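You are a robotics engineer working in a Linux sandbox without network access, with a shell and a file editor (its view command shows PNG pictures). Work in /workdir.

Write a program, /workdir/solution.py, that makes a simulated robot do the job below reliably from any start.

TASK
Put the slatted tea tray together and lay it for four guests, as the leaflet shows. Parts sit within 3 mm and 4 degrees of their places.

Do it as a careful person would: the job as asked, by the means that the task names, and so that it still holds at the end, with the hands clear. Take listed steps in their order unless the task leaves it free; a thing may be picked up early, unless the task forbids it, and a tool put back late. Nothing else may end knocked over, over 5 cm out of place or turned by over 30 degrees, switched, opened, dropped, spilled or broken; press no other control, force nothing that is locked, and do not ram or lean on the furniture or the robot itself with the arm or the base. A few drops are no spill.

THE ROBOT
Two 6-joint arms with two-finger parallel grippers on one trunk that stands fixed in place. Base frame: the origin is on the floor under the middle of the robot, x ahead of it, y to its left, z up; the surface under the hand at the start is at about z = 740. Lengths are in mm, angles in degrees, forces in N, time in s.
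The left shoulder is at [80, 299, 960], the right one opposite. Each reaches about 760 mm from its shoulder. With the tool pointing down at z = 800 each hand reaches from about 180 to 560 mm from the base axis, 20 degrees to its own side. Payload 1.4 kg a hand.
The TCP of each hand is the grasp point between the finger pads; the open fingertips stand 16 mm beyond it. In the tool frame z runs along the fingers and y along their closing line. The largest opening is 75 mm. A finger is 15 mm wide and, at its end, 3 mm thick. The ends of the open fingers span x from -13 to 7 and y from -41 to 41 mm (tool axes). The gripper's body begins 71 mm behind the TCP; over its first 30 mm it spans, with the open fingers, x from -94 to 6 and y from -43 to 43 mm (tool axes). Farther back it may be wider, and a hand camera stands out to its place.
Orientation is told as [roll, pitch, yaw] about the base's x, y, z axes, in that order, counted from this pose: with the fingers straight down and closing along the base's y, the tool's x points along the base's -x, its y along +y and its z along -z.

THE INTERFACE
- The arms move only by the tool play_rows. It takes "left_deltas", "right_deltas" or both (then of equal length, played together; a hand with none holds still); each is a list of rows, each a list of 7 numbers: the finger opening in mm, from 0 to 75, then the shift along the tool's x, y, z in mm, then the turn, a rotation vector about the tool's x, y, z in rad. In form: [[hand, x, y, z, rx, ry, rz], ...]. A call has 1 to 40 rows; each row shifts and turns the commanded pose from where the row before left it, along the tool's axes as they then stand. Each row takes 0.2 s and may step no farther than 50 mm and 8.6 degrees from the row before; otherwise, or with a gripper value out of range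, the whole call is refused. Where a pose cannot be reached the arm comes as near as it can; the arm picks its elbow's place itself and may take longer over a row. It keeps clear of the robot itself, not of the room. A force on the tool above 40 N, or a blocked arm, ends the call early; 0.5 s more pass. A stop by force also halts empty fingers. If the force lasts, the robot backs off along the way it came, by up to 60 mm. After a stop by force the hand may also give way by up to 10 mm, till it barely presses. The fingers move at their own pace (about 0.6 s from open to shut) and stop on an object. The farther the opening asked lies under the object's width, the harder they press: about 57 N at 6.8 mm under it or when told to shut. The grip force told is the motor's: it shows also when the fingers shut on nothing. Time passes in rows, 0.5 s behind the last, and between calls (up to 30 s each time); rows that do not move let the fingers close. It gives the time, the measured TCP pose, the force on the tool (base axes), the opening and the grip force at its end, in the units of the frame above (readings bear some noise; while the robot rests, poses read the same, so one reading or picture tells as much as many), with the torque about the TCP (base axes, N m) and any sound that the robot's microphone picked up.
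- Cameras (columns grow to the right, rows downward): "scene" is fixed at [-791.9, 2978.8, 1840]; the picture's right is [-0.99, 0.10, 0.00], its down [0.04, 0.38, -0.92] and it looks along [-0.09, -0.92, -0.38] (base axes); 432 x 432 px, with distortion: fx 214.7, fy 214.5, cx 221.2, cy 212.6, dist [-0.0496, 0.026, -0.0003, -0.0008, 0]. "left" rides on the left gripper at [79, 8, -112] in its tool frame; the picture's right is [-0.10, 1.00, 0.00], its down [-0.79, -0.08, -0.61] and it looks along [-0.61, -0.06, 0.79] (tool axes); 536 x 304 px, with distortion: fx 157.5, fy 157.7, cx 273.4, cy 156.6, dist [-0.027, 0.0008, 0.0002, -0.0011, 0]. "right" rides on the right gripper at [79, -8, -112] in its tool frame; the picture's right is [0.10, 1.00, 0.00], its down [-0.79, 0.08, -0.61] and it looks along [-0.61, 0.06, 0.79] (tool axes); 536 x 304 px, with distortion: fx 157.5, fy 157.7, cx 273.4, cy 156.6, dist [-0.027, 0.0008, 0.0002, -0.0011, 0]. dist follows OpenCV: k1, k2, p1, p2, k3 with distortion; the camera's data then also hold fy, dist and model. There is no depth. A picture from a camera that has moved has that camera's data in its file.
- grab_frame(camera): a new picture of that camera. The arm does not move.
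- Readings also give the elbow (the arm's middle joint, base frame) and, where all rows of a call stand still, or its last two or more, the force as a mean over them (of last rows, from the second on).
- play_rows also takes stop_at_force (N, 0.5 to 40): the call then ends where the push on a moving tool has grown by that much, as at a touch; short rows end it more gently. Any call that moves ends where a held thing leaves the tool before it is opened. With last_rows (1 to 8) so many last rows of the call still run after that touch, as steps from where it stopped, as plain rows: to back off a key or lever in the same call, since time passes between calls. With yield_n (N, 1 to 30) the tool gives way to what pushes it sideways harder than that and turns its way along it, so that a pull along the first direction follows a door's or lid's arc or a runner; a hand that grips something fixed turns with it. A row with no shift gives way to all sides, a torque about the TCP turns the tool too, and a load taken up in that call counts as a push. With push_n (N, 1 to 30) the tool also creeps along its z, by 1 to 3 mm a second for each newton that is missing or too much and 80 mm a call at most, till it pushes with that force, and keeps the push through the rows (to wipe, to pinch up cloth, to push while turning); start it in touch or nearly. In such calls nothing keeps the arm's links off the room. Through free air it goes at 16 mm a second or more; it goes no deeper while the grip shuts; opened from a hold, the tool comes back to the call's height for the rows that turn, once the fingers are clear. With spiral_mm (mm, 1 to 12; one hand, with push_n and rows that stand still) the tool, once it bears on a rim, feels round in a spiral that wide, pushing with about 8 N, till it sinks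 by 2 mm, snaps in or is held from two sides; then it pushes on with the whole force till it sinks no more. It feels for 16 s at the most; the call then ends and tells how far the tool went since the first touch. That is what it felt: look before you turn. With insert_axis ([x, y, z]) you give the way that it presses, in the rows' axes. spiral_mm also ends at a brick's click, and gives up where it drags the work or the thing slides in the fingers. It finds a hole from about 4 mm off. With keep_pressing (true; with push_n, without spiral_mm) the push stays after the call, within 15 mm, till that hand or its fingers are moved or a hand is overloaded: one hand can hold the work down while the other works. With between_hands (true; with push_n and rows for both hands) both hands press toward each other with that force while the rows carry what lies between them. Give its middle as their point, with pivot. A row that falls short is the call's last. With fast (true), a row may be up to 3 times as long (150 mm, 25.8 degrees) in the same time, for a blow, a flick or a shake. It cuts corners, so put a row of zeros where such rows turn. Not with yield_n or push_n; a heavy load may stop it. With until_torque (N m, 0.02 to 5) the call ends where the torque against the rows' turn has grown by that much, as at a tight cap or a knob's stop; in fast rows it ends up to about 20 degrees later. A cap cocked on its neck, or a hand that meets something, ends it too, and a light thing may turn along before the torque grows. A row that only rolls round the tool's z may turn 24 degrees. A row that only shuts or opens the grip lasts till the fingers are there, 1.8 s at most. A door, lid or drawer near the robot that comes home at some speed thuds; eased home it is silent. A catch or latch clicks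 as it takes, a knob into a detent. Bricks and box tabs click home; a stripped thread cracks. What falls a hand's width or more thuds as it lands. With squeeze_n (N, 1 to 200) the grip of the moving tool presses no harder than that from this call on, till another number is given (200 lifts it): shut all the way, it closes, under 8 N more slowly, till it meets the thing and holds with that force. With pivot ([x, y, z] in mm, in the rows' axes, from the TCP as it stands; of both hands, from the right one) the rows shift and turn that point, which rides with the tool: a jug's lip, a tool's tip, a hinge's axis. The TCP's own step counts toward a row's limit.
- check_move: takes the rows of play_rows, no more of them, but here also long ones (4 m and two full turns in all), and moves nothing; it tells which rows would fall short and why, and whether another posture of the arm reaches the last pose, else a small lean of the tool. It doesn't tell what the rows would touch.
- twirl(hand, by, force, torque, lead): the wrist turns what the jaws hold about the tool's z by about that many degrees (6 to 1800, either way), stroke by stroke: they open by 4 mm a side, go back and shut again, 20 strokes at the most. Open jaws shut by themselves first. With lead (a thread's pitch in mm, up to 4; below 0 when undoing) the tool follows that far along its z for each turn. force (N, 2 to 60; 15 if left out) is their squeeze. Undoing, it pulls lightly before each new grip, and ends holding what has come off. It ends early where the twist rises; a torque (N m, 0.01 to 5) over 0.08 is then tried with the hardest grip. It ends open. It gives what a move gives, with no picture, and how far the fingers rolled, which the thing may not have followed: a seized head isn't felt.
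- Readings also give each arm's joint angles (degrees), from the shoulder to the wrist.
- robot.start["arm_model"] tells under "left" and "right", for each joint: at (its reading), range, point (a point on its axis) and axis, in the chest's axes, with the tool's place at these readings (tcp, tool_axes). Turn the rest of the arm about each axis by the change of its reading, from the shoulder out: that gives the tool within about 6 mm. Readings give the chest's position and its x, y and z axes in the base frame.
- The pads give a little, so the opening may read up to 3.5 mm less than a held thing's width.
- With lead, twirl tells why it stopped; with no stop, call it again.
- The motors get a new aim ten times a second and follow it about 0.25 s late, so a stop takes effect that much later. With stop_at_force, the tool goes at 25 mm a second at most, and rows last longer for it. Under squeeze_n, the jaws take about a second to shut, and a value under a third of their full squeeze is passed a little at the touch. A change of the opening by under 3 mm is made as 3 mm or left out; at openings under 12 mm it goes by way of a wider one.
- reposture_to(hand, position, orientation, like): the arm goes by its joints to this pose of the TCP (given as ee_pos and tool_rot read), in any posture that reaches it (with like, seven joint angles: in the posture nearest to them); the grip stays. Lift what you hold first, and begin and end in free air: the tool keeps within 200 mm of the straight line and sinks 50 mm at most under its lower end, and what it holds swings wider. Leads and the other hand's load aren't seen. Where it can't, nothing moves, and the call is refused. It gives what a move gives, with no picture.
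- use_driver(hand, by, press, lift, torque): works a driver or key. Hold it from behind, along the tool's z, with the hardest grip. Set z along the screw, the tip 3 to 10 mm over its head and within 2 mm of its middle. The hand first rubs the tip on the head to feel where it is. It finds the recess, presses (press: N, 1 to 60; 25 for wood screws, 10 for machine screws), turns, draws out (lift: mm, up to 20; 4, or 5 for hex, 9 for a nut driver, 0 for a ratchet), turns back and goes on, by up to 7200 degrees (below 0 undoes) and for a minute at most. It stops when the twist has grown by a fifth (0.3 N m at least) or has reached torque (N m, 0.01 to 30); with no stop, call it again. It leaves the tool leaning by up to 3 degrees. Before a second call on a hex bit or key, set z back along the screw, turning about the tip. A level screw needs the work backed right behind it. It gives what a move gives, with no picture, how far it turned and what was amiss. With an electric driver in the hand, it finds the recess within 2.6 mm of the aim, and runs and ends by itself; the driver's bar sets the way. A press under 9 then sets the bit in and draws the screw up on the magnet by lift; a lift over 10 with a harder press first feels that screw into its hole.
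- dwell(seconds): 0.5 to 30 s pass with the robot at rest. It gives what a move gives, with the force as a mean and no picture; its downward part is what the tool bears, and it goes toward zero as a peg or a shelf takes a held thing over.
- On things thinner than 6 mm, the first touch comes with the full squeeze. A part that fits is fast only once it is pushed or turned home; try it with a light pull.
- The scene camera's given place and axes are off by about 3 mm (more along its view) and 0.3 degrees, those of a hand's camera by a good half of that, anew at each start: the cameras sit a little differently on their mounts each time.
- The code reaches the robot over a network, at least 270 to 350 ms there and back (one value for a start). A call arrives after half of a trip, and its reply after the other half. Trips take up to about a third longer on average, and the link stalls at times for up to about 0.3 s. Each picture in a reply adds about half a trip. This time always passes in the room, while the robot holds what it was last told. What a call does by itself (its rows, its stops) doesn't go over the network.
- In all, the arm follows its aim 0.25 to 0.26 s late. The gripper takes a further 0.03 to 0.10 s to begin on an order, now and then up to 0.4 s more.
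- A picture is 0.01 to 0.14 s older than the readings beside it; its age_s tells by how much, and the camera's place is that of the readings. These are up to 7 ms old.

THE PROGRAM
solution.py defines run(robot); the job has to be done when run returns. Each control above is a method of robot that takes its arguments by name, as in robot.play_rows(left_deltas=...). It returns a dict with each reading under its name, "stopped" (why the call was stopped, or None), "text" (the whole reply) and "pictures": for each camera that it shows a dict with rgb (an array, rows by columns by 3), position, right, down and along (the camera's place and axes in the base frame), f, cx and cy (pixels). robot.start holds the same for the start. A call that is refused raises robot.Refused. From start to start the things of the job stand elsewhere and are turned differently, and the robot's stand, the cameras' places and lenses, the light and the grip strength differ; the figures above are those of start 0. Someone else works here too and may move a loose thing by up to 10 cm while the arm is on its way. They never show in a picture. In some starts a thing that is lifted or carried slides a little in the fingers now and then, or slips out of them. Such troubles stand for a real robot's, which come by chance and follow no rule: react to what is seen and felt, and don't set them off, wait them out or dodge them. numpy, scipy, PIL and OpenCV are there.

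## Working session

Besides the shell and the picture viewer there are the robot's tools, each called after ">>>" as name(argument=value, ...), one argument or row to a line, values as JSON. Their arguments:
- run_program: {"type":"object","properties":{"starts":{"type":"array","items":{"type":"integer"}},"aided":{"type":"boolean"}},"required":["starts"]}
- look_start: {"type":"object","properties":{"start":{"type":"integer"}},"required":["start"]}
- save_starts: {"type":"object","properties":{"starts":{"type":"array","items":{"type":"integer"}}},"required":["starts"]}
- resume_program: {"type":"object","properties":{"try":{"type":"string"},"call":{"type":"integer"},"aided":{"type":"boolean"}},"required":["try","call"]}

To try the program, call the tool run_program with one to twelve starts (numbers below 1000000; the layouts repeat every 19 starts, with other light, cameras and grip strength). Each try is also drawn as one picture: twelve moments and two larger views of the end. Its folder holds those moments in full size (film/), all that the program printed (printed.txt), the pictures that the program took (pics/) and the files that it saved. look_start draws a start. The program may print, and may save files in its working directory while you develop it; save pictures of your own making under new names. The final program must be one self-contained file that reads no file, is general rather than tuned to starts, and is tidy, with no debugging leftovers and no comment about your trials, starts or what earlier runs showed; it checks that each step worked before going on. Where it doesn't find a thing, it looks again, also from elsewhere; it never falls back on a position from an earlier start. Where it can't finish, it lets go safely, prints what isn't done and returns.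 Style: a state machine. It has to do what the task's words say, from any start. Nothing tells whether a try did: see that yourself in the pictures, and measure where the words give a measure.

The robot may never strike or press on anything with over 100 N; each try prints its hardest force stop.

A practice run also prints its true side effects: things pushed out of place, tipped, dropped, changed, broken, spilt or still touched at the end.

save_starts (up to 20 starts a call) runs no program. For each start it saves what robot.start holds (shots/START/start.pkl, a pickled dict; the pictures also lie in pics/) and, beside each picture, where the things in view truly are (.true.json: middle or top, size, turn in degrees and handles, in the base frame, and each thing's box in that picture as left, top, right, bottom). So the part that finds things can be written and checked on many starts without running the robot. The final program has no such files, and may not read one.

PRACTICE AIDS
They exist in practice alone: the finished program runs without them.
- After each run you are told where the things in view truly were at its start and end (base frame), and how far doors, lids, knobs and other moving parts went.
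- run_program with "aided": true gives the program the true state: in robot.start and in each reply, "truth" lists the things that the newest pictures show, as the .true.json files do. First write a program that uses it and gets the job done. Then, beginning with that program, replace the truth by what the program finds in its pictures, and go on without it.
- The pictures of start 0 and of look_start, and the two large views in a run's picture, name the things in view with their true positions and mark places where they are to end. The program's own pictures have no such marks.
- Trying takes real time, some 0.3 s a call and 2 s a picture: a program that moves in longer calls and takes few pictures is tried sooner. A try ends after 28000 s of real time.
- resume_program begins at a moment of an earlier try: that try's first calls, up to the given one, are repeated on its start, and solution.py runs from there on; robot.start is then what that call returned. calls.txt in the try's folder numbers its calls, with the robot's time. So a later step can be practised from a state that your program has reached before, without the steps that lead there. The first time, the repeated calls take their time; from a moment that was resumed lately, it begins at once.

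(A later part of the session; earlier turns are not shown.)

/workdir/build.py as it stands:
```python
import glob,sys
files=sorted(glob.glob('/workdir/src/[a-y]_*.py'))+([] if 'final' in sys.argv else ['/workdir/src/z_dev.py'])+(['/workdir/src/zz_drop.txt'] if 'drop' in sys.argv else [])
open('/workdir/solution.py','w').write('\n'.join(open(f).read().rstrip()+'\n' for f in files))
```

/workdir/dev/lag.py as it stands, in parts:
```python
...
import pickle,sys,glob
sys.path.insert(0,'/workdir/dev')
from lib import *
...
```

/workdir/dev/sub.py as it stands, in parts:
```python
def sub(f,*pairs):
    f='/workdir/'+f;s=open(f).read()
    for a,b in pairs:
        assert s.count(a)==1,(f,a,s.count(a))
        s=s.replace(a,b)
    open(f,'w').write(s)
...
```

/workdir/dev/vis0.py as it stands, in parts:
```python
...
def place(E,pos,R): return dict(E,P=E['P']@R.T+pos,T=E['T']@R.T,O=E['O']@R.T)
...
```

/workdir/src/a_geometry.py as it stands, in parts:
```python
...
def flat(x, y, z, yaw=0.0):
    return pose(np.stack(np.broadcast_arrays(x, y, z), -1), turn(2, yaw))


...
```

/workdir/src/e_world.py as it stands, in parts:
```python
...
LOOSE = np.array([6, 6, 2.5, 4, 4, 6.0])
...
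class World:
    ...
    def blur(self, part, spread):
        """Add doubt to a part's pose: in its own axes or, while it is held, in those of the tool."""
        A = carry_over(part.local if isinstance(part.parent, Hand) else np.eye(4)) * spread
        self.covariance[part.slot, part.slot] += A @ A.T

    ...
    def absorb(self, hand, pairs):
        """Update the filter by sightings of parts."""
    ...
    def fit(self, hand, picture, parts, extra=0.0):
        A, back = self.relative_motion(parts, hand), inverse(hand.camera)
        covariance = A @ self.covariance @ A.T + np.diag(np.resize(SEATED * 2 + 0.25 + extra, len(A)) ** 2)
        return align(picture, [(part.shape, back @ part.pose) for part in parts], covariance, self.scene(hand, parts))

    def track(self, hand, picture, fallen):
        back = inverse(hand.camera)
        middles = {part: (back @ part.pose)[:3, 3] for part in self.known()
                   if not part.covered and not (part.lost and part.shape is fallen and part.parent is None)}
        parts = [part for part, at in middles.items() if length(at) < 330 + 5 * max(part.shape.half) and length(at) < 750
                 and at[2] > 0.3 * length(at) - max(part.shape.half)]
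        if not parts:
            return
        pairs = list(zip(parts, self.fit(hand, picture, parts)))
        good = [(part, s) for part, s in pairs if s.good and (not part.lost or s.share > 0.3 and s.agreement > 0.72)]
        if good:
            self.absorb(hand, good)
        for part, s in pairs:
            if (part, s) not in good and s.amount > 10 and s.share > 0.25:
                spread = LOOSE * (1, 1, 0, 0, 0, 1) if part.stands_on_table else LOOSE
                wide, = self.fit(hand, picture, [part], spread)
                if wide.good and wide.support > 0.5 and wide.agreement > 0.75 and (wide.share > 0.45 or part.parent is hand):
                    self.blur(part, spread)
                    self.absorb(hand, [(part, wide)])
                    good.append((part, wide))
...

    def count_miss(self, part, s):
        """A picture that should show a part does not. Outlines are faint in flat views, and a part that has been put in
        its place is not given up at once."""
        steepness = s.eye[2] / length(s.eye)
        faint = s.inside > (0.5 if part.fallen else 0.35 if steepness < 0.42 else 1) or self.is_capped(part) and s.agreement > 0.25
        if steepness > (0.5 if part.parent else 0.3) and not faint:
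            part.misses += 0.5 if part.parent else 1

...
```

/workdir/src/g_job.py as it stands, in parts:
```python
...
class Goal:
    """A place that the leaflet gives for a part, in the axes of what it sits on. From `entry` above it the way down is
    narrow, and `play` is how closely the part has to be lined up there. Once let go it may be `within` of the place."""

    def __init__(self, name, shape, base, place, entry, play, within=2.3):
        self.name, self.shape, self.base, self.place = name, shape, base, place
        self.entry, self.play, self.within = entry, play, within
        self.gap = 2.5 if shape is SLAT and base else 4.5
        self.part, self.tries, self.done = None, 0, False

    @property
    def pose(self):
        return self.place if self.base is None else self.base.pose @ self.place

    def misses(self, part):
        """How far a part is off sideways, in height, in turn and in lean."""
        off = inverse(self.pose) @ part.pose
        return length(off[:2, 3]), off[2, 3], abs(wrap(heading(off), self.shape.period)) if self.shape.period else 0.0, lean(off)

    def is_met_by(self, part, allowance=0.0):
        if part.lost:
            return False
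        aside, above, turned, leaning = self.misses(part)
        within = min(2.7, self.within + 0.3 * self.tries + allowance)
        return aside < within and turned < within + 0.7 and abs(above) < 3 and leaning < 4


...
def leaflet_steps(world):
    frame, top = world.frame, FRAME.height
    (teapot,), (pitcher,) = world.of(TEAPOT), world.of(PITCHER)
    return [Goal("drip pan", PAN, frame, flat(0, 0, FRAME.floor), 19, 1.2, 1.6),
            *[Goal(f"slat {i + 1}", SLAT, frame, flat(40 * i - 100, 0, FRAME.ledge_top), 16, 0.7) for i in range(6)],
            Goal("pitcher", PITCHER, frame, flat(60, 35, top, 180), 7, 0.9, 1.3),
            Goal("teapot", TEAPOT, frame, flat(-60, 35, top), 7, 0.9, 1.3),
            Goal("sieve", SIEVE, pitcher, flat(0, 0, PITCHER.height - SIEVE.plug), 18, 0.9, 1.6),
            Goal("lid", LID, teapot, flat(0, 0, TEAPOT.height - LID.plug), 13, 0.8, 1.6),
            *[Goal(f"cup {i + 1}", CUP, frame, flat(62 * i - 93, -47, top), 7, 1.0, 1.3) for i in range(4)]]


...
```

```bash
cd /workdir; cat > /tmp/e.py <<'E'
import sys;sys.path.insert(0,'/workdir/dev')
from sub import *
sub('src/e_world.py',("""        pairs = list(zip(parts, self.fit(hand, picture, parts)))
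        good = [""","""        pairs = list(zip(parts, self.fit(hand, picture, parts)))
        if self.frame in parts and self.refit_frame(hand, picture, dict(pairs)[self.frame]):
            pairs = list(zip(parts, self.fit(hand, picture, parts)))
        good = ["""),
("""    def count_miss(self""",'''    def refit_frame(self, hand, picture, s):
        """The frame's edges run close side by side, so a poor fit may have taken one for another. Returns whether it had."""
        if s.good and s.amount > 30 and s.agreement < 0.85:
            wide, = self.fit(hand, picture, [self.frame], LOOSE * (0.6, 0.6, 1, 0.2, 0.2, 0.3))
            if wide.good and wide.agreement > max(0.85, s.agreement + 0.1):
                self.blur(self.frame, (1, 1, 0, 0, 0, 0.3))
                self.absorb(hand, [(self.frame, wide)])
                return True
        return False

    def count_miss(self'''))
sub('src/g_job.py',('''narrow, and `play` is how closely the part has to be lined up there. Once let go it may be `within` of the place."""

    def __init__(self, name, shape, base, place, entry, play, within=2.3):
        self.name, self.shape, self.base, self.place = name, shape, base, place
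''','''narrow, and `play` is how closely the part has to be lined up there. Once let go it may be `within` of the place.
    A part that sits on a vessel makes up for half of what the vessel misses its own goal by."""

    def __init__(self, name, shape, base, place, entry, play, within=2.3, under=None):
        self.name, self.shape, self.base, self.place, self.under = name, shape, base, place, under
'''),
("""        return self.place if self.base is None else self.base.pose @ self.place
""","""        if self.base is None:
            return self.place
        amends = np.clip((self.under.pose - self.base.pose)[:2, 3] / 2, -0.7, 0.7) if self.under else (0, 0)
        return flat(*amends, 0) @ self.base.pose @ self.place
"""),
("""    return [Goal("drip pan\"""","""    vessels = [Goal("pitcher", PITCHER, frame, flat(60, 35, top, 180), 7, 0.8, 1.15),
               Goal("teapot", TEAPOT, frame, flat(-60, 35, top), 7, 0.8, 1.15)]
    return [Goal("drip pan\""""),
("""            Goal("pitcher", PITCHER, frame, flat(60, 35, top, 180), 7, 0.9, 1.3),
            Goal("teapot", TEAPOT, frame, flat(-60, 35, top), 7, 0.9, 1.3),
""","""            *vessels,
"""),
("SIEVE.plug), 18, 0.9, 1.6)","SIEVE.plug), 18, 0.9, 1.5, vessels[0])"),
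("LID.plug), 13, 0.8, 1.6)","LID.plug), 13, 0.8, 1.5, vessels[1])"))
E
python3 /tmp/e.py; python3 build.py; sed -n 1,100p src/a_geometry.py; cat src/d_arm.py
```

```text
"""Put the slatted tea tray together and lay it for four guests.

The hand cameras keep a model of the table up to date by fitting the parts' outlines to each picture; the same fit
calibrates the arms. A planner picks arm and grasp for each part, and a state machine works through the leaflet.
Lengths are in mm, angles in degrees, poses are 4 x 4 matrices in the base frame.
"""
from itertools import permutations, product
from typing import NamedTuple

import cv2
import numpy as np
from scipy.spatial.transform import Rotation

TABLE = 740.0
UP = np.array([0.0, 0.0, 1.0])


# ---------------------------------------------------------------------------------------------------------- geometry

def turn(axis, degrees):
    """Rotation matrices about a coordinate axis."""
    angle = np.radians(degrees)
    j, k = (axis + 1) % 3, (axis + 2) % 3
    R = np.zeros(np.shape(angle) + (3, 3))
    R[..., axis, axis] = 1
    R[..., j, j] = R[..., k, k] = np.cos(angle)
    R[..., k, j] = np.sin(angle)
    R[..., j, k] = -np.sin(angle)
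    return R


def pose(position=(0, 0, 0), R=np.eye(3)):
    position = np.asarray(position, float)
    T = np.zeros(np.broadcast_shapes(position.shape[:-1], R.shape[:-2]) + (4, 4))
    T[..., :3, :3], T[..., :3, 3], T[..., 3, 3] = R, position, 1
    return T


def flat(x, y, z, yaw=0.0):
    return pose(np.stack(np.broadcast_arrays(x, y, z), -1), turn(2, yaw))


def inverse(T):
    R = np.swapaxes(T[..., :3, :3], -1, -2)
    return pose(-(R @ T[..., :3, 3:])[..., 0], R)


def apply(T, points):
    return points @ np.swapaxes(T[..., :3, :3], -1, -2) + T[..., None, :3, 3]


def raised(T, height):
    return flat(0, 0, height) @ T


def nudge(x):
    """The pose made by a shift and a rotation vector."""
    x = np.array(x, float)
    return pose(x[..., :3], Rotation.from_rotvec(x[..., 3:], degrees=True).as_matrix())


def difference(A, B):
    """Shift and rotation vector that lead from pose A to pose B, in A's axes."""
    D = inverse(A) @ B
    return np.r_[D[:3, 3], Rotation.from_matrix(D[:3, :3]).as_rotvec(degrees=True)]


def heading(T):
    return np.degrees(np.arctan2(T[..., 1, 0] - T[..., 0, 1], T[..., 0, 0] + T[..., 1, 1]))


def lean(T):
    return np.degrees(np.arccos(np.clip(T[..., 2, 2], -1, 1)))


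def upright(T):
    return flat(*T[:3, 3], heading(T))


def wrap(angle, period=360.0):
    return (angle + period / 2) % period - period / 2


def length(v):
    return np.sqrt((v * v).sum(-1))


def unit(v):
    return v / (length(v)[..., None] + 1e-12)


def resample(corners, step):
    """Points at even distances along a polyline, and its direction there."""
    corners = np.array(corners, float)
    run = np.r_[0, np.cumsum(length(np.diff(corners, axis=0)))]
    n = max(1, round(run[-1] / step))
    at = (np.arange(n) + 0.5) * run[-1] / n
    before, here, after = (np.stack([np.interp(at + d, run, c) for c in corners.T], -1) for d in (-step, 0, step))
    return here, unit(after - before)


# -------------------------------------------------------------------------------------------------------------- arms

UPPER_ARM, FOREARM, WRIST, ELBOW_BEND = 264.0, 252.24, 74.2, 13.72
TOOL, DOWN = np.array([44.0, 0.0, 166.1]), np.diag([-1.0, 1.0, -1.0])
LOWEST, HIGHEST = np.array([-148, -88, 2, -88, 2, -118.0]), np.array([173, 118, 175, 88, 178, 118.0])
WIDE_OPEN, STRAIGHTEST = 75.0, 37.0
FRICTION = np.array([0.25, 0.75, 0.4, 0.35, 0.35, 0.4])

# Spread of an arm's errors: joint offsets, sag, slack in the gears, the tool's offset, and what wanders with the posture.
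ARM_ERRORS = np.r_[[1.2] * 6, [0.4] * 3, [0.15] * 6, [5] * 3, [3] * 3, [1.5] * 3, [0.4] * 3]
OFFSET, WANDER = slice(15, 21), slice(21, 27)


class Trouble(Exception):
    """A step did not go as planned."""


def from_reading(position, angles):
    return pose(position, Rotation.from_euler("xyz", angles, degrees=True).as_matrix() @ DOWN)


def within_limits(q):
    return np.clip(q, LOWEST + 2, HIGHEST - 2)


class Hand:
    """One arm. Its pose is where the tool truly is, as far as the pictures have told."""

    def __init__(self, robot, side):
        self.robot, self.side, self.sign = robot, side, 1 if side == "left" else -1
        self.shoulder = np.array([60.0, 300.0 * self.sign, 960.0])
        self.gripper, self.wood = Gripper(self.sign), WOOD
        self.errors, self.slack, self.travelled = np.zeros(len(ARM_ERRORS)), np.zeros(6), 0.0
        self.bias, self.friction, self.held_up = np.zeros(6), FRICTION.copy(), False
        self.read(robot.start)
        self.aim, self.command, self.opening = self.forward(self.q), self.q, WIDE_OPEN
        shot = robot.start["pictures"][side]
        axes = Rotation.from_matrix(np.c_[shot["right"], shot["down"], shot["along"]]).as_matrix()
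        self.mount = inverse(self.forward(self.q)) @ pose(shot["position"], axes)
        self.mount_doubt = np.diag([2.0, 2.0, 2.0, 0.1, 0.1, 0.1]) ** 2

    # ---- kinematics

    def forward(self, q):
        q, s = np.moveaxis(np.asarray(q, float), -1, 0), self.sign
        a, b = np.radians(q[1]), np.radians(q[1] + q[2] - ELBOW_BEND)
        swing = turn(2, -s * q[0])
        pitch = swing @ turn(1, q[1] + q[2] + q[3] - 180)
        R = pitch @ turn(0, s * (q[4] - 90)) @ turn(2, s * q[5]) @ DOWN
        out, up = 20 + UPPER_ARM * np.sin(a) + FOREARM * np.sin(b), UPPER_ARM * np.cos(a) + FOREARM * np.cos(b)
        wrist = self.shoulder + swing[..., 0] * out[..., None] + UP * up[..., None] - WRIST * pitch[..., 2]
        return pose(wrist + R @ TOOL, R)

    def backward(self, T):
        """Joint angles for a pose, or for the nearest one if it is too far, and their margin to the arm's limits."""
        s, R = self.sign, T[..., :3, :3]
        W = T[..., :3, 3] - R @ TOOL - self.shoulder
        swing = np.degrees(np.arctan2(W[..., 1], W[..., 0]))
        M = turn(2, -swing) @ R @ DOWN
        pitch, roll = np.arctan2(M[..., 0, 2], M[..., 2, 2]), -np.arcsin(np.clip(M[..., 1, 2], -1, 1))
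        out, up = length(W[..., :2]) + WRIST * np.sin(pitch) - 20, W[..., 2] + WRIST * np.cos(pitch)
        span = np.hypot(out, up)
        bend = np.arccos(np.clip((span ** 2 - UPPER_ARM ** 2 - FOREARM ** 2) / (2 * UPPER_ARM * FOREARM), -1, 0.985))
        lift = np.arctan2(out, up) - np.arctan2(FOREARM * np.sin(bend), UPPER_ARM + FOREARM * np.cos(bend))
        lift, bend, pitch, roll, spin = np.degrees([lift, bend, pitch, roll, np.arctan2(M[..., 1, 0], M[..., 1, 1])])
        q = np.stack([-s * swing, lift, bend + ELBOW_BEND, pitch + 180 - lift - bend - ELBOW_BEND, 90 + s * roll, s * spin], -1)
        limits = np.minimum(q - LOWEST, HIGHEST - q).min(-1)
        return q, np.minimum(np.minimum(UPPER_ARM + FOREARM - span, limits), (length(W[..., :2]) - 90) / 3)

    def joint_errors(self, q):
        """How the true joint angles differ from the read ones, per unit of each error."""
        hand = -0.4 * np.sin(np.radians(q[..., 1] + q[..., 2] + q[..., 3] - 180))
        elbow = hand + np.sin(np.radians(q[..., 1] + q[..., 2] - ELBOW_BEND))
        load = np.stack([elbow + 1.5 * np.sin(np.radians(q[..., 1])) - 1.5, elbow - 1, hand], -1)
        table = np.zeros(q.shape + (15,))
        table[..., :6], table[..., 9:] = np.eye(6), np.diag(self.slack)
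        table[..., [1, 2, 3], [6, 7, 8]] = load
        return table

    def offset(self):
        return nudge(self.errors[OFFSET] + self.errors[WANDER])

    def pose_at(self, q):
        return self.forward(q + self.joint_errors(q) @ self.errors[:15]) @ self.offset()

    def joints_for(self, T):
        """The readings at which the tool truly has this pose, and the margin to the arm's limits."""
        true, margin = self.backward(T @ inverse(self.offset()))
        q = true - self.joint_errors(true) @ self.errors[:15]
        q = true - self.joint_errors(q) @ self.errors[:15]
        return q, np.minimum(margin, self.backward(self.forward(q))[1])

    def joints_near(self, T):
        """Readings for a pose. A straight elbow reads forces that are not there, so the tool rather leans outward about its tip."""
        at, tilt = T[..., :3, 3], np.zeros(T.shape[:-2])
        outward = turn(2, np.degrees(np.arctan2(at[..., 1] - self.shoulder[1], at[..., 0] - self.shoulder[0])))

        def leaning(angle):
            return self.joints_for(pose(at, outward @ turn(1, -angle) @ outward.swapaxes(-1, -2) @ T[..., :3, :3]))[0]

        for step in 16 / 2 ** np.arange(9) if leaning(tilt)[..., 2].min() < STRAIGHTEST else ():
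            q = leaning(tilt + step)
            tilt = tilt + step * ((q[..., 2] < STRAIGHTEST) & (q[..., 3] > LOWEST[3] + 3))
        return within_limits(leaning(tilt))

    @property
    def pose(self):
        return self.pose_at(self.q)

    @property
    def camera(self):
        return self.pose @ self.mount

    def sensitivity(self):
        """How the tool moves, in its own axes, per unit of each error."""
        here = self.pose
        joints = np.array([difference(here, T) for T in self.pose_at(self.q + 0.01 * np.eye(6))]).T * 100
        return np.hstack([joints @ self.joint_errors(self.q), np.eye(6), np.eye(6)])

    # ---- motion

    def read(self, reply):
        self.q = self.backward(from_reading(reply[self.side + "_ee_pos"], reply[self.side + "_tool_rot"]))[0]
        self.width, self.force = reply[self.side + "_grip_width"], np.array(reply[self.side + "_force"])

    def passed(self, waypoints):
        """Follow the slack in the gears along the joint angles that the arm went through."""
        for step in np.diff(waypoints, axis=0):
            self.slack = np.clip(self.slack + step / 0.15, -1, 1)
            self.travelled += length(step)

    def anchor(self, q):
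        """Make the commanded pose known again by sending the arm, joint by joint, to these readings."""
        q, before = within_limits(q), self.q
        T = self.forward(q)
        position, angles = T[:3, 3].round(1), Rotation.from_matrix(T[:3, :3] @ DOWN).as_euler("xyz", degrees=True).round(1)
        try:
            reply = self.robot.reposture_to(hand=self.side, position=position.tolist(), orientation=angles.tolist(),
                                            like=np.insert(q, 2, 0).tolist())
            self.read(reply)
            arrived = not reply["stopped"] and np.abs(self.q - q).max() < 4
        except self.robot.Refused:
            arrived = False
        self.aim, self.command = (from_reading(position, angles), q) if arrived else (self.forward(self.q), self.q)
        self.passed([before, self.q])

    def rows(self, commands):
        """Rows that lead through joint commands, rounded as the robot rounds them."""
        for T in self.forward(commands):
            step = difference(self.aim, T)
            for left in range(int(max(length(step[:3]) / 45, length(step[3:]) / 8)) + 1, 0, -1):
                step = difference(self.aim, T) / left
                shift, twist = step[:3].round(1), np.radians(step[3:]).round(3)
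                self.aim = self.aim @ nudge(np.r_[shift, np.degrees(twist)])
                yield [float(self.opening), *shift.tolist(), *twist.tolist()]

    def play(self, commands, **options):
        """Play joint commands; a stop loses the commanded pose."""
        rows = list(self.rows(commands))
        self.command = commands[-1]
        for first in range(0, len(rows), 40):
            try:
                reply = self.robot.play_rows(**{self.side + "_deltas": rows[first:first + 40]}, **options)
                self.read(reply)
                stopped = reply["stopped"] or "out of reach" in reply["text"] and "a pose was out of reach"
            except self.robot.Refused as refusal:
                stopped = refusal
            if not stopped and first + 40 >= len(rows) and length(self.forward(self.q)[:3, 3] - self.aim[:3, 3]) > 32:
                stopped = "it rests far from its aim"
            if stopped:
                self.anchor(self.q)
                raise Trouble(f"the {self.side} arm was stopped: {stopped}")

    def follow(self, waypoints, speed=150.0, learn=True):
        """Go through joint readings, leading each joint by what it lags behind in its direction of travel. A nearly
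        straight elbow has to move slowly, or the forearm swings past its aim."""
        way = np.vstack([self.q, within_limits(waypoints)])
        poses = self.forward(way)
        steps = np.array([difference(a, b) for a, b in zip(poses, poses[1:])])
        elbow = np.abs(np.diff(90 / (np.maximum(way[:, 2] - ELBOW_BEND, 5) + 3)))
        spans = np.maximum.reduce([length(steps[:, :3]) / speed, length(steps[:, 3:]) / min(speed / 4, 30), elbow])
        time = np.r_[0, np.cumsum(spans + 1e-6)]
        ticks = np.linspace(0, time[-1], int(time[-1] / 0.2) + 2)
        way = np.stack([np.interp(ticks, time, joint) for joint in way.T], -1)
        commands, direction, mark, lag = [], np.zeros(6), way[0], self.q - self.command
        for q in way[1:]:
            moving = np.abs(q - mark) > 0.05
            direction, mark = np.where(moving, np.sign(q - mark), direction), np.where(moving, q, mark)
            lag = np.where(direction == 0, lag, self.bias - direction * self.friction)
            commands.append(q - lag)
        self.play(commands + commands[-1:])
        self.passed([*way[:-1], self.q])
        self.held_up = self.forward(self.q)[2, 3] - poses[-1, 2, 3] > 8 and poses[-1, 2, 3] < poses[:, 2, 3].max()
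        if learn and not self.held_up:
            surprise = (self.q - way[-1]) * (direction != 0) / max(1, np.abs(self.q - way[-1]).max())
            self.bias = (self.bias + np.where(np.abs(way - way[0]).max(0) > 5, 0.5, 0.4) * surprise).clip(-1.5, 1.5)
            self.friction = (self.friction - 0.2 * surprise * direction).clip(0.4 * FRICTION, 1.8 * FRICTION)

    def shift(self, T, speed=50.0, learn=True):
        """Move the tool straight to a pose near by."""
        here = self.pose
        step = difference(here, T)
        self.follow(self.joints_near(here @ nudge(np.outer((0.25, 0.5, 0.75, 1), step))), speed, learn)

    def rise(self, height, speed=70.0):
        self.shift(raised(self.pose, height), speed)

    def back_off(self, height):
        """Rise after trouble, and make sure of the commanded pose. A stretched arm is drawn in by its joints."""
        if self.q[2] > 45:
            self.rise(height, 40)
            self.anchor(self.command)
        else:
            inward = unit((self.shoulder - self.pose[:3, 3]) * (1, 1, 0))
            self.anchor(self.joints_near(pose(height * (UP + 0.15 * inward)) @ self.pose))

    def fingers(self, opening, **options):
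        self.opening = opening
        self.play([self.command] * 3, **options)

    def picture(self, shot=None):
        """Take a picture; while the fingers are wide open, their outline tells where the camera sits."""
        picture = Picture(shot or self.robot.grab_frame(camera=self.side)["pictures"][self.side], self.wood)
        self.wood = picture.wood
        if self.width > WIDE_OPEN - 0.7 and self.mount_doubt[0, 0] > 0.015:
            guess = inverse(self.mount)
            sighting, = align(picture, [(self.gripper, guess)], self.mount_doubt + np.diag([1, 1, 1, 0, 0, 0]))
            if sighting.agreement > 0.6:
                doubt = np.linalg.inv(sighting.information) + np.diag([0.2, 0.2, 0.2, 0.1, 0.1, 0.1]) ** 2
                gain = self.mount_doubt @ np.linalg.inv(self.mount_doubt + doubt)
                self.mount = inverse(guess @ nudge(gain @ difference(guess, sighting.fitted)))
                self.mount_doubt -= gain @ self.mount_doubt
        picture.mask(self.gripper, self.width, self.mount)
        return picture
```

>>> run_program(
  starts=[174,189,159,187,190,191,192,193,194,195,196,197],
  aided=true,
)

```text
start 174: the program ran to its end; ended at 2133 s after 1361 calls; force stops 0; side effects: none; picture: runs/032_start174/film.png
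truly, at the start (base frame, mm): drip pan middle [644.0, 195.0, 752.0], turned -52.0 degrees; slat middle [209.0, -121.0, 746.0], turned -52.0 degrees; slat middle [236.0, -198.0, 746.0], turned -44.0 degrees; slat middle [342.0, -176.0, 746.0], turned -47.0 degrees; slat middle [354.0, -240.0, 746.0], turned -49.0 degrees; slat middle [423.0, -276.0, 746.0], turned -47.0 degrees; slat middle [465.0, -411.0, 746.0], turned 32.0 degrees; clay teapot middle [802.0, 307.0, 768.0], turned 14.0 degrees; clay teapot lid middle [694.0, 362.0, 754.0], turned 7.0 degrees; tea pitcher middle [413.0, -466.0, 773.0], turned -47.0 degrees; tea sieve middle [253.0, -379.0, 753.0], turned 44.0 degrees; tasting cup middle [699.0, 1.0, 756.0], turned 34.0 degrees; tasting cup middle [635.0, -73.0, 756.0], turned -37.0 degrees; tasting cup middle [593.0, -151.0, 756.0], turned -35.0 degrees; tasting cup middle [531.0, -193.0, 756.0], turned -120.0 degrees; tea tray frame middle [474.0, 21.0, 764.0], turned -135.0 degrees
truly, at the end (base frame, mm): drip pan middle [474.0, 23.0, 760.0], turned -135.0 degrees; slat middle [402.0, -49.0, 782.0], turned -135.0 degrees; slat middle [545.0, 91.0, 782.0], turned 45.0 degrees; slat middle [517.0, 63.0, 782.0], turned 45.0 degrees; slat middle [488.0, 35.0, 782.0], turned 45.0 degrees; slat middle [459.0, 6.0, 782.0], turned -135.0 degrees; slat middle [432.0, -21.0, 782.0], turned 45.0 degrees; clay teapot middle [541.0, 38.0, 816.0], turned -135.0 degrees; clay teapot lid middle [540.0, 39.0, 851.0], turned -17.0 degrees; tea pitcher middle [457.0, -46.0, 821.0], turned 44.0 degrees; tea sieve middle [456.0, -45.0, 853.0], turned -75.0 degrees; tasting cup middle [373.0, -12.0, 804.0], turned -114.0 degrees; tasting cup middle [417.0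, 31.0, 804.0], turned -9.0 degrees; tasting cup middle [464.0, 77.0, 804.0], turned 20.0 degrees; tasting cup middle [505.0, 120.0, 804.0], turned -57.0 degrees
SUMMARY troubles 4 states 245 [('drip pan', 3), ('cup 2', 2), ('cup 4', 2)] undone []

start 189: the program ran to its end; ended at 1560 s after 1015 calls; force stops 1, the hardest at 40 N; side effects: none; picture: runs/032_start189/film.png
truly, at the start (base frame, mm): drip pan middle [438.0, 601.0, 752.0], turned 178.0 degrees; slat middle [316.0, 18.0, 746.0], turned 4.0 degrees; slat middle [387.0, 71.0, 746.0], turned -2.0 degrees; slat middle [451.0, 67.0, 746.0], turned 12.0 degrees; slat middle [521.0, 86.0, 746.0], turned -1.0 degrees; slat middle [601.0, 156.0, 746.0], turned -2.0 degrees; slat middle [681.0, 2.0, 746.0], turned -20.0 degrees; clay teapot middle [432.0, 872.0, 768.0], turned 176.0 degrees; clay teapot lid middle [401.0, 767.0, 754.0], turned 119.0 degrees; tea pitcher middle [373.0, -137.0, 773.0], turned -28.0 degrees; tea sieve middle [495.0, -146.0, 753.0], turned -13.0 degrees; tasting cup middle [671.0, 670.0, 756.0], turned -177.0 degrees; tasting cup middle [571.0, 397.0, 756.0], turned -86.0 degrees; tasting cup middle [555.0, 290.0, 756.0], turned 78.0 degrees; tasting cup middle [573.0, 472.0, 756.0], turned 21.0 degrees; tea tray frame middle [420.0, 350.0, 764.0], turned -90.0 degrees
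truly, at the end (base frame, mm): drip pan middle [421.0, 349.0, 760.0], turned -90.0 degrees; slat middle [420.0, 370.0, 782.0], turned 90.0 degrees; slat middle [419.0, 450.0, 782.0], turned 90.0 degrees; slat middle [421.0, 410.0, 782.0], turned 90.0 degrees; slat middle [420.0, 330.0, 782.0], turned 90.0 degrees; slat middle [421.0, 291.0, 782.0], turned -90.0 degrees; slat middle [421.0, 251.0, 782.0], turned -90.0 degrees; clay teapot middle [454.0, 410.0, 816.0], turned -90.0 degrees; clay teapot lid middle [454.0, 411.0, 851.0], turned 120.0 degrees; tea pitcher middle [454.0, 290.0, 821.0], turned 90.0 degrees; tea sieve middle [454.0, 290.0, 853.0], turned -19.0 degrees; tasting cup middle [373.0, 257.0, 804.0], turned -59.0 degrees; tasting cup middle [372.0, 443.0, 804.0], turned 57.0 degrees; tasting cup middle [373.0, 380.0, 804.0], turned -139.0 degrees; tasting cup middle [372.0, 319.0, 804.0], turned 3.0 degrees; tea tray frame middle [420.0, 350.0, 764.0], turned -90.0 degrees
SUMMARY troubles 1 states 191 [('lid', 2), ('cup 3', 2)] undone []

start 159: the program ran to its end; ended at 1398 s after 962 calls; force stops 0; side effects: none; picture: runs/032_start159/film.png
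truly, at the start (base frame, mm): drip pan middle [377.0, 614.0, 752.0], turned -16.0 degrees; slat middle [285.0, 77.0, 746.0], turned 1.0 degrees; slat middle [357.0, 78.0, 746.0], turned 0.0 degrees; slat middle [409.0, 61.0, 746.0], turned 4.0 degrees; slat middle [472.0, 103.0, 746.0], turned 3.0 degrees; slat middle [531.0, 122.0, 746.0], turned -1.0 degrees; slat middle [659.0, 32.0, 746.0], turned 67.0 degrees; clay teapot middle [458.0, 823.0, 768.0], turned 138.0 degrees; clay teapot lid middle [295.0, 817.0, 754.0], turned -4.0 degrees; tea pitcher middle [476.0, -135.0, 773.0], turned 58.0 degrees; tea sieve middle [323.0, -75.0, 753.0], turned 21.0 degrees; tasting cup middle [497.0, 470.0, 756.0], turned -91.0 degrees; tasting cup middle [562.0, 380.0, 756.0], turned 155.0 degrees; tasting cup middle [564.0, 551.0, 756.0], turned 150.0 degrees; tasting cup middle [566.0, 293.0, 756.0], turned 148.0 degrees; tea tray frame middle [370.0, 350.0, 764.0], turned -90.0 degrees
truly, at the end (base frame, mm): drip pan middle [369.0, 351.0, 760.0], turned 90.0 degrees; slat middle [369.0, 449.0, 782.0], turned 90.0 degrees; slat middle [371.0, 370.0, 782.0], turned 90.0 degrees; slat middle [370.0, 330.0, 782.0], turned 90.0 degrees; slat middle [370.0, 410.0, 782.0], turned 90.0 degrees; slat middle [371.0, 290.0, 782.0], turned 90.0 degrees; slat middle [371.0, 250.0, 782.0], turned 90.0 degrees; clay teapot middle [404.0, 410.0, 816.0], turned -90.0 degrees; clay teapot lid middle [404.0, 411.0, 851.0], turned 165.0 degrees; tea pitcher middle [405.0, 289.0, 821.0], turned 88.0 degrees; tea sieve middle [405.0, 288.0, 853.0], turned 20.0 degrees; tasting cup middle [323.0, 320.0, 804.0], turned 99.0 degrees; tasting cup middle [322.0, 444.0, 804.0], turned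 106.0 degrees; tasting cup middle [323.0, 255.0, 804.0], turned -159.0 degrees; tasting cup middle [323.0, 381.0, 804.0], turned -11.0 degrees; tea tray frame middle [370.0, 350.0, 764.0], turned -90.0 degrees
SUMMARY troubles 2 states 184 [('teapot', 2), ('lid', 3)] undone []

start 187: the program ran to its end; ended at 926 s after 638 calls; force stops 0; side effects: none; picture: runs/032_start187/film.png
truly, at the start (base frame, mm): drip pan middle [337.0, 627.0, 752.0], turned -7.0 degrees; slat middle [228.0, 112.0, 746.0], turned -3.0 degrees; slat middle [294.0, 61.0, 746.0], turned 2.0 degrees; slat middle [355.0, 107.0, 746.0], turned 3.0 degrees; slat middle [410.0, 99.0, 746.0], turned -4.0 degrees; slat middle [471.0, 72.0, 746.0], turned -1.0 degrees; slat middle [532.0, 169.0, 746.0], turned 177.0 degrees; clay teapot middle [359.0, 851.0, 768.0], turned -50.0 degrees; clay teapot lid middle [188.0, 767.0, 754.0], turned -11.0 degrees; tea pitcher middle [310.0, -147.0, 773.0], turned 0.0 degrees; tea sieve middle [405.0, -98.0, 753.0], turned 130.0 degrees; tasting cup middle [475.0, 479.0, 756.0], turned -73.0 degrees; tasting cup middle [545.0, 401.0, 756.0], turned -13.0 degrees; tasting cup middle [526.0, 314.0, 756.0], turned 112.0 degrees; tasting cup middle [629.0, 109.0, 756.0], turned 33.0 degrees; tea tray frame middle [320.0, 350.0, 764.0], turned -90.0 degrees
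truly, at the end (base frame, mm): drip pan middle [319.0, 349.0, 760.0], turned 90.0 degrees; slat middle [321.0, 251.0, 782.0], turned 90.0 degrees; slat middle [319.0, 450.0, 782.0], turned 90.0 degrees; slat middle [321.0, 411.0, 782.0], turned 90.0 degrees; slat middle [321.0, 370.0, 782.0], turned 90.0 degrees; slat middle [320.0, 330.0, 782.0], turned 90.0 degrees; slat middle [321.0, 291.0, 782.0], turned -90.0 degrees; clay teapot middle [355.0, 410.0, 816.0], turned -90.0 degrees; clay teapot lid middle [355.0, 410.0, 851.0], turned -155.0 degrees; tea pitcher middle [356.0, 289.0, 821.0], turned 89.0 degrees; tea sieve middle [356.0, 290.0, 853.0], turned 66.0 degrees; tasting cup middle [272.0, 382.0, 804.0], turned 25.0 degrees; tasting cup middle [274.0, 319.0, 804.0], turned -11.0 degrees; tasting cup middle [272.0, 443.0, 804.0], turned 121.0 degrees; tasting cup middle [273.0, 258.0, 804.0], turned -138.0 degrees; tea tray frame middle [320.0, 350.0, 764.0], turned -90.0 degrees
SUMMARY troubles 0 states 147 [] undone []

start 190: the program ran to its end; ended at 1366 s after 934 calls; force stops 0; side effects: none; picture: runs/032_start190/film.png
truly, at the start (base frame, mm): drip pan middle [419.0, 589.0, 752.0], turned 2.0 degrees; slat middle [314.0, 63.0, 746.0], turned 3.0 degrees; slat middle [388.0, 90.0, 746.0], turned -7.0 degrees; slat middle [459.0, 75.0, 746.0], turned -7.0 degrees; slat middle [515.0, 99.0, 746.0], turned 0.0 degrees; slat middle [571.0, 60.0, 746.0], turned -4.0 degrees; slat middle [737.0, 167.0, 746.0], turned 94.0 degrees; clay teapot middle [436.0, 734.0, 768.0], turned -87.0 degrees; clay teapot lid middle [361.0, 767.0, 754.0], turned -117.0 degrees; tea pitcher middle [465.0, -101.0, 773.0],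 turned 40.0 degrees; tea sieve middle [374.0, -110.0, 753.0], turned -77.0 degrees; tasting cup middle [554.0, 397.0, 756.0], turned 27.0 degrees; tasting cup middle [596.0, 541.0, 756.0], turned -177.0 degrees; tasting cup middle [591.0, 239.0, 756.0], turned 106.0 degrees; tea tray frame middle [420.0, 350.0, 764.0], turned -90.0 degrees; jasmine middle [475.0, -690.0, 758.0], turned -65.0 degrees
truly, at the end (base frame, mm): drip pan middle [421.0, 350.0, 760.0], turned 90.0 degrees; slat middle [419.0, 450.0, 782.0], turned 90.0 degrees; slat middle [421.0, 410.0, 782.0], turned 90.0 degrees; slat middle [421.0, 370.0, 782.0], turned 90.0 degrees; slat middle [421.0, 330.0, 782.0], turned 90.0 degrees; slat middle [420.0, 291.0, 782.0], turned -90.0 degrees; slat middle [420.0, 251.0, 782.0], turned 90.0 degrees; clay teapot middle [455.0, 409.0, 816.0], turned -90.0 degrees; clay teapot lid middle [454.0, 411.0, 851.0], turned -151.0 degrees; tea pitcher middle [455.0, 290.0, 821.0], turned 89.0 degrees; tea sieve middle [456.0, 290.0, 853.0], turned 162.0 degrees; tasting cup middle [373.0, 380.0, 804.0], turned 38.0 degrees; tasting cup middle [372.0, 320.0, 804.0], turned 131.0 degrees; tasting cup middle [373.0, 444.0, 804.0], turned -85.0 degrees; tasting cup middle [373.0, 258.0, 804.0], turned 104.0 degrees; tea tray frame middle [420.0, 350.0, 764.0], turned -90.0 degrees
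SUMMARY troubles 0 states 173 [('cup 2', 2), ('cup 3', 2)] undone []

start 191: the program ran to its end; ended at 950 s after 586 calls; force stops 0; side effects: none; picture: runs/032_start191/film.png
truly, at the start (base frame, mm): drip pan middle [339.0, 600.0, 752.0], turned -2.0 degrees; slat middle [231.0, 61.0, 746.0], turned -6.0 degrees; slat middle [298.0, 110.0, 746.0], turned -1.0 degrees; slat middle [352.0, 71.0, 746.0], turned 5.0 degrees; slat middle [413.0, 79.0, 746.0], turned -2.0 degrees; slat middle [464.0, 75.0, 746.0], turned 0.0 degrees; slat middle [522.0, 92.0, 746.0], turned 175.0 degrees; clay teapot middle [318.0, 859.0, 768.0], turned -161.0 degrees; tea pitcher middle [545.0, -111.0, 773.0], turned -35.0 degrees; tea sieve middle [330.0, -109.0, 753.0], turned 169.0 degrees; tasting cup middle [505.0, 387.0, 756.0], turned 121.0 degrees; tasting cup middle [515.0, 544.0, 756.0], turned 67.0 degrees; tasting cup middle [487.0, 309.0, 756.0], turned -19.0 degrees; tasting cup middle [497.0, 227.0, 756.0], turned 38.0 degrees; tea tray frame middle [320.0, 350.0, 764.0], turned -90.0 degrees; jasmine middle [375.0, -690.0, 758.0], turned -65.0 degrees
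truly, at the end (base frame, mm): drip pan middle [320.0, 349.0, 760.0], turned 90.0 degrees; slat middle [320.0, 250.0, 782.0], turned 90.0 degrees; slat middle [320.0, 410.0, 782.0], turned 90.0 degrees; slat middle [320.0, 449.0, 782.0], turned 90.0 degrees; slat middle [319.0, 370.0, 782.0], turned 90.0 degrees; slat middle [321.0, 329.0, 782.0], turned 90.0 degrees; slat middle [320.0, 290.0, 782.0], turned 90.0 degrees; clay teapot middle [355.0, 409.0, 816.0], turned -90.0 degrees; clay teapot lid middle [354.0, 410.0, 851.0], turned 12.0 degrees; tea pitcher middle [356.0, 289.0, 821.0], turned 90.0 degrees; tea sieve middle [356.0, 290.0, 853.0], turned -41.0 degrees; tasting cup middle [273.0, 318.0, 804.0], turned 160.0 degrees; tasting cup middle [272.0, 257.0, 804.0], turned -175.0 degrees; tasting cup middle [272.0, 380.0, 804.0], turned 40.0 degrees; tasting cup middle [272.0, 443.0, 804.0], turned 65.0 degrees; tea tray frame middle [320.0, 350.0, 764.0], turned -90.0 degrees
SUMMARY troubles 1 states 145 [] undone []

start 192: the program ran to its end; ended at 1176 s after 762 calls; force stops 0; side effects: none; picture: runs/032_start192/film.png
truly, at the start (base frame, mm): drip pan middle [357.0, 591.0, 752.0], turned 5.0 degrees; slat middle [243.0, 313.0, 746.0], turned 3.0 degrees; slat middle [292.0, 78.0, 746.0], turned -15.0 degrees; slat middle [402.0, 83.0, 746.0], turned -6.0 degrees; slat middle [462.0, 94.0, 746.0], turned 1.0 degrees; slat middle [526.0, 107.0, 746.0], turned -6.0 degrees; slat middle [583.0, 84.0, 746.0], turned 1.0 degrees; clay teapot middle [462.0, 853.0, 768.0], turned -55.0 degrees; clay teapot lid middle [547.0, 677.0, 754.0], turned -93.0 degrees; tea pitcher middle [472.0, -67.0, 773.0], turned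 -78.0 degrees; tea sieve middle [312.0, -89.0, 753.0], turned 176.0 degrees; tasting cup middle [565.0, 609.0, 756.0], turned -2.0 degrees; tasting cup middle [571.0, 290.0, 756.0], turned 39.0 degrees; tasting cup middle [559.0, 412.0, 756.0], turned -119.0 degrees; tasting cup middle [647.0, 12.0, 756.0], turned 113.0 degrees; tea tray frame middle [370.0, 350.0, 764.0], turned -90.0 degrees
truly, at the end (base frame, mm): drip pan middle [369.0, 351.0, 760.0], turned 90.0 degrees; slat middle [369.0, 251.0, 782.0], turned 90.0 degrees; slat middle [369.0, 450.0, 782.0], turned 90.0 degrees; slat middle [371.0, 410.0, 782.0], turned 90.0 degrees; slat middle [370.0, 370.0, 782.0], turned 90.0 degrees; slat middle [370.0, 330.0, 782.0], turned -90.0 degrees; slat middle [371.0, 290.0, 782.0], turned -90.0 degrees; clay teapot middle [406.0, 410.0, 816.0], turned -90.0 degrees; clay teapot lid middle [405.0, 410.0, 851.0], turned -129.0 degrees; tea pitcher middle [405.0, 289.0, 821.0], turned 89.0 degrees; tea sieve middle [406.0, 288.0, 853.0], turned -166.0 degrees; tasting cup middle [322.0, 320.0, 804.0], turned -84.0 degrees; tasting cup middle [323.0, 382.0, 804.0], turned 49.0 degrees; tasting cup middle [323.0, 442.0, 804.0], turned 29.0 degrees; tasting cup middle [324.0, 258.0, 804.0], turned 1.0 degrees; tea tray frame middle [370.0, 350.0, 764.0], turned -90.0 degrees
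SUMMARY troubles 1 states 172 [] undone []

start 193: the program ran to its end; ended at 1733 s after 1167 calls; force stops 0; side effects: none; picture: runs/032_start193/film.png
truly, at the start (base frame, mm): drip pan middle [644.0, 195.0, 752.0], turned -52.0 degrees; slat middle [209.0, -121.0, 746.0], turned -52.0 degrees; slat middle [236.0, -198.0, 746.0], turned -44.0 degrees; slat middle [342.0, -176.0, 746.0], turned -47.0 degrees; slat middle [354.0, -240.0, 746.0], turned -49.0 degrees; slat middle [423.0, -276.0, 746.0], turned -47.0 degrees; slat middle [465.0, -411.0, 746.0], turned 32.0 degrees; clay teapot middle [802.0, 307.0, 768.0], turned 14.0 degrees; clay teapot lid middle [694.0, 362.0, 754.0], turned 7.0 degrees; tea pitcher middle [413.0, -466.0, 773.0], turned -47.0 degrees; tea sieve middle [253.0, -379.0, 753.0], turned 44.0 degrees; tasting cup middle [699.0, 1.0, 756.0], turned 34.0 degrees; tasting cup middle [635.0, -73.0, 756.0], turned -37.0 degrees; tasting cup middle [531.0, -193.0, 756.0], turned -120.0 degrees; tea tray frame middle [474.0, 21.0, 764.0], turned -135.0 degrees
truly, at the end (base frame, mm): drip pan middle [475.0, 21.0, 760.0], turned 45.0 degrees; slat middle [403.0, -48.0, 782.0], turned -135.0 degrees; slat middle [546.0, 91.0, 782.0], turned 45.0 degrees; slat middle [518.0, 64.0, 782.0], turned 45.0 degrees; slat middle [489.0, 36.0, 782.0], turned 45.0 degrees; slat middle [460.0, 8.0, 782.0], turned -135.0 degrees; slat middle [432.0, -20.0, 782.0], turned 45.0 degrees; clay teapot middle [540.0, 38.0, 816.0], turned -135.0 degrees; clay teapot lid middle [541.0, 39.0, 851.0], turned -17.0 degrees; tea pitcher middle [457.0, -45.0, 821.0], turned 45.0 degrees; tea sieve middle [457.0, -45.0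, 853.0], turned -74.0 degrees; tasting cup middle [375.0, -10.0, 804.0], turned 78.0 degrees; tasting cup middle [419.0, 32.0, 804.0], turned 47.0 degrees; tasting cup middle [463.0, 78.0, 804.0], turned 19.0 degrees; tasting cup middle [508.0, 120.0, 804.0], turned -117.0 degrees
SUMMARY troubles 1 states 207 [('drip pan', 2), ('slat 1', 2), ('cup 2', 2)] undone []

start 194: the program ran to its end; ended at 1086 s after 685 calls; force stops 0; side effects: none; picture: runs/032_start194/film.png
truly, at the start (base frame, mm): drip pan middle [326.0, 629.0, 752.0], turned 0.0 degrees; slat middle [240.0, 166.0, 746.0], turned 2.0 degrees; slat middle [295.0, 149.0, 746.0], turned 1.0 degrees; slat middle [357.0, 135.0, 746.0], turned -6.0 degrees; slat middle [415.0, 149.0, 746.0], turned 0.0 degrees; slat middle [479.0, 146.0, 746.0], turned 2.0 degrees; slat middle [609.0, 63.0, 746.0], turned 3.0 degrees; clay teapot middle [509.0, 823.0, 768.0], turned 29.0 degrees; clay teapot lid middle [235.0, 908.0, 754.0], turned 101.0 degrees; tea pitcher middle [478.0, 0.0, 773.0], turned -39.0 degrees; tea sieve middle [365.0, -100.0, 753.0], turned 68.0 degrees; tasting cup middle [512.0, 690.0, 756.0], turned 54.0 degrees; tasting cup middle [466.0, 481.0, 756.0], turned -119.0 degrees; tasting cup middle [460.0, 365.0, 756.0], turned -89.0 degrees; tasting cup middle [469.0, 283.0, 756.0], turned -87.0 degrees; tea tray frame middle [320.0, 400.0, 764.0], turned -90.0 degrees
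truly, at the end (base frame, mm): drip pan middle [320.0, 400.0, 760.0], turned 90.0 degrees; slat middle [320.0, 342.0, 782.0], turned 90.0 degrees; slat middle [320.0, 501.0, 782.0], turned 90.0 degrees; slat middle [319.0, 462.0, 782.0], turned 90.0 degrees; slat middle [319.0, 422.0, 782.0], turned 90.0 degrees; slat middle [320.0, 382.0, 782.0], turned 90.0 degrees; slat middle [320.0, 302.0, 782.0], turned -90.0 degrees; clay teapot middle [354.0, 460.0, 816.0], turned -90.0 degrees; clay teapot lid middle [355.0, 462.0, 851.0], turned 143.0 degrees; tea pitcher middle [354.0, 342.0, 821.0], turned 90.0 degrees; tea sieve middle [354.0, 341.0, 853.0], turned 47.0 degrees; tasting cup middle [271.0, 307.0, 804.0], turned 72.0 degrees; tasting cup middle [272.0, 494.0, 804.0], turned -49.0 degrees; tasting cup middle [272.0, 371.0, 804.0], turned -49.0 degrees; tasting cup middle [273.0, 432.0, 804.0], turned -78.0 degrees; tea tray frame middle [320.0, 402.0, 764.0], turned -90.0 degrees
SUMMARY troubles 0 states 168 [('pitcher', 2)] undone []

start 195: the program ran to its end; ended at 1088 s after 704 calls; force stops 0; side effects: none; picture: runs/032_start195/film.png
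truly, at the start (base frame, mm): drip pan middle [382.0, 601.0, 752.0], turned 0.0 degrees; slat middle [260.0, 108.0, 746.0], turned 15.0 degrees; slat middle [344.0, 53.0, 746.0], turned 169.0 degrees; slat middle [408.0, 20.0, 746.0], turned -179.0 degrees; slat middle [471.0, 106.0, 746.0], turned -1.0 degrees; slat middle [525.0, 91.0, 746.0], turned 1.0 degrees; slat middle [615.0, 12.0, 746.0], turned -25.0 degrees; clay teapot middle [388.0, 793.0, 768.0], turned -15.0 degrees; clay teapot lid middle [285.0, 768.0, 754.0], turned -4.0 degrees; tea pitcher middle [486.0, -49.0, 773.0], turned 67.0 degrees; tea sieve middle [427.0, -156.0, 753.0], turned -174.0 degrees; tasting cup middle [596.0, 521.0, 756.0], turned 88.0 degrees; tasting cup middle [535.0, 404.0, 756.0], turned -154.0 degrees; tasting cup middle [537.0, 309.0, 756.0], turned -78.0 degrees; tasting cup middle [600.0, 232.0, 756.0], turned -113.0 degrees; tea tray frame middle [370.0, 350.0, 764.0], turned -90.0 degrees
truly, at the end (base frame, mm): drip pan middle [370.0, 350.0, 760.0], turned 90.0 degrees; slat middle [370.0, 411.0, 782.0], turned 90.0 degrees; slat middle [369.0, 450.0, 782.0], turned -90.0 degrees; slat middle [371.0, 331.0, 782.0], turned -90.0 degrees; slat middle [371.0, 371.0, 782.0], turned 90.0 degrees; slat middle [370.0, 291.0, 782.0], turned 90.0 degrees; slat middle [371.0, 251.0, 782.0], turned -90.0 degrees; clay teapot middle [404.0, 411.0, 816.0], turned -88.0 degrees; clay teapot lid middle [405.0, 412.0, 851.0], turned 146.0 degrees; tea pitcher middle [406.0, 291.0, 821.0], turned 91.0 degrees; tea sieve middle [406.0, 290.0, 853.0], turned -153.0 degrees; tasting cup middle [324.0, 257.0, 804.0], turned 139.0 degrees; tasting cup middle [323.0, 444.0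, 804.0], turned -172.0 degrees; tasting cup middle [323.0, 381.0, 804.0], turned -36.0 degrees; tasting cup middle [323.0, 320.0, 804.0], turned -109.0 degrees; tea tray frame middle [370.0, 350.0, 764.0], turned -90.0 degrees
SUMMARY troubles 1 states 145 [] undone []

start 196: the program ran to its end; ended at 1121 s after 740 calls; force stops 0; side effects: none; picture: runs/032_start196/film.png
truly, at the start (base frame, mm): drip pan middle [395.0, 590.0, 752.0], turned 0.0 degrees; slat middle [277.0, 79.0, 746.0], turned -3.0 degrees; slat middle [341.0, 114.0, 746.0], turned 1.0 degrees; slat middle [401.0, 67.0, 746.0], turned -6.0 degrees; slat middle [476.0, 74.0, 746.0], turned 1.0 degrees; slat middle [525.0, 91.0, 746.0], turned 1.0 degrees; slat middle [646.0, 15.0, 746.0], turned -72.0 degrees; clay teapot middle [434.0, 774.0, 768.0], turned -100.0 degrees; clay teapot lid middle [254.0, 714.0, 754.0], turned -74.0 degrees; tea pitcher middle [471.0, -95.0, 773.0], turned -11.0 degrees; tea sieve middle [315.0, -127.0, 753.0], turned 99.0 degrees; tasting cup middle [573.0, 544.0, 756.0], turned 125.0 degrees; tasting cup middle [600.0, 293.0, 756.0], turned 84.0 degrees; tasting cup middle [521.0, 334.0, 756.0], turned 154.0 degrees; tasting cup middle [594.0, 206.0, 756.0], turned 125.0 degrees; tea tray frame middle [370.0, 350.0, 764.0], turned -90.0 degrees
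truly, at the end (base frame, mm): drip pan middle [368.0, 349.0, 760.0], turned 90.0 degrees; slat middle [369.0, 450.0, 782.0], turned 90.0 degrees; slat middle [369.0, 411.0, 782.0], turned 90.0 degrees; slat middle [369.0, 370.0, 782.0], turned 90.0 degrees; slat middle [370.0, 330.0, 782.0], turned 90.0 degrees; slat middle [371.0, 291.0, 782.0], turned 90.0 degrees; slat middle [371.0, 251.0, 782.0], turned -90.0 degrees; clay teapot middle [406.0, 410.0, 816.0], turned -90.0 degrees; clay teapot lid middle [406.0, 410.0, 851.0], turned 38.0 degrees; tea pitcher middle [406.0, 290.0, 821.0], turned 91.0 degrees; tea sieve middle [406.0, 289.0, 853.0], turned -60.0 degrees; tasting cup middle [323.0, 257.0, 804.0], turned 176.0 degrees; tasting cup middle [322.0, 320.0, 804.0], turned 35.0 degrees; tasting cup middle [322.0, 443.0, 804.0], turned -145.0 degrees; tasting cup middle [322.0, 383.0, 804.0], turned -13.0 degrees; tea tray frame middle [370.0, 350.0, 764.0], turned -90.0 degrees
SUMMARY troubles 0 states 164 [('cup 1', 2), ('cup 4', 2)] undone []

start 197: the program ran to its end; ended at 906 s after 614 calls; force stops 0; side effects: none; picture: runs/032_start197/film.png
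truly, at the start (base frame, mm): drip pan middle [377.0, 614.0, 752.0], turned -16.0 degrees; slat middle [285.0, 77.0, 746.0], turned 1.0 degrees; slat middle [357.0, 78.0, 746.0], turned 0.0 degrees; slat middle [409.0, 61.0, 746.0], turned 4.0 degrees; slat middle [472.0, 103.0, 746.0], turned 3.0 degrees; slat middle [531.0, 122.0, 746.0], turned -1.0 degrees; slat middle [659.0, 32.0, 746.0], turned 67.0 degrees; clay teapot middle [458.0, 823.0, 768.0], turned 138.0 degrees; clay teapot lid middle [295.0, 817.0, 754.0], turned -4.0 degrees; tea pitcher middle [476.0, -135.0, 773.0], turned 58.0 degrees; tea sieve middle [323.0, -75.0, 753.0], turned 21.0 degrees; tasting cup middle [497.0, 470.0, 756.0], turned -91.0 degrees; tasting cup middle [562.0, 380.0, 756.0], turned 155.0 degrees; tasting cup middle [564.0, 551.0, 756.0], turned 150.0 degrees; tasting cup middle [566.0, 293.0, 756.0], turned 148.0 degrees; tea tray frame middle [370.0, 350.0, 764.0], turned -90.0 degrees
truly, at the end (base frame, mm): drip pan middle [369.0, 349.0, 760.0], turned 90.0 degrees; slat middle [370.0, 448.0, 782.0], turned 90.0 degrees; slat middle [370.0, 369.0, 782.0], turned 90.0 degrees; slat middle [370.0, 329.0, 782.0], turned 90.0 degrees; slat middle [370.0, 409.0, 782.0], turned 90.0 degrees; slat middle [370.0, 289.0, 782.0], turned 90.0 degrees; slat middle [371.0, 250.0, 782.0], turned 90.0 degrees; clay teapot middle [403.0, 408.0, 816.0], turned -89.0 degrees; clay teapot lid middle [403.0, 409.0, 851.0], turned -23.0 degrees; tea pitcher middle [405.0, 288.0, 821.0], turned 90.0 degrees; tea sieve middle [405.0, 289.0, 853.0], turned -18.0 degrees; tasting cup middle [323.0, 380.0, 804.0], turned 17.0 degrees; tasting cup middle [323.0, 441.0, 804.0], turned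 -55.0 degrees; tasting cup middle [324.0, 256.0, 804.0], turned -162.0 degrees; tasting cup middle [323.0, 318.0, 804.0], turned -2.0 degrees; tea tray frame middle [370.0, 349.0, 764.0], turned -90.0 degrees
SUMMARY troubles 0 states 152 [('cup 4', 2)] undone []
```

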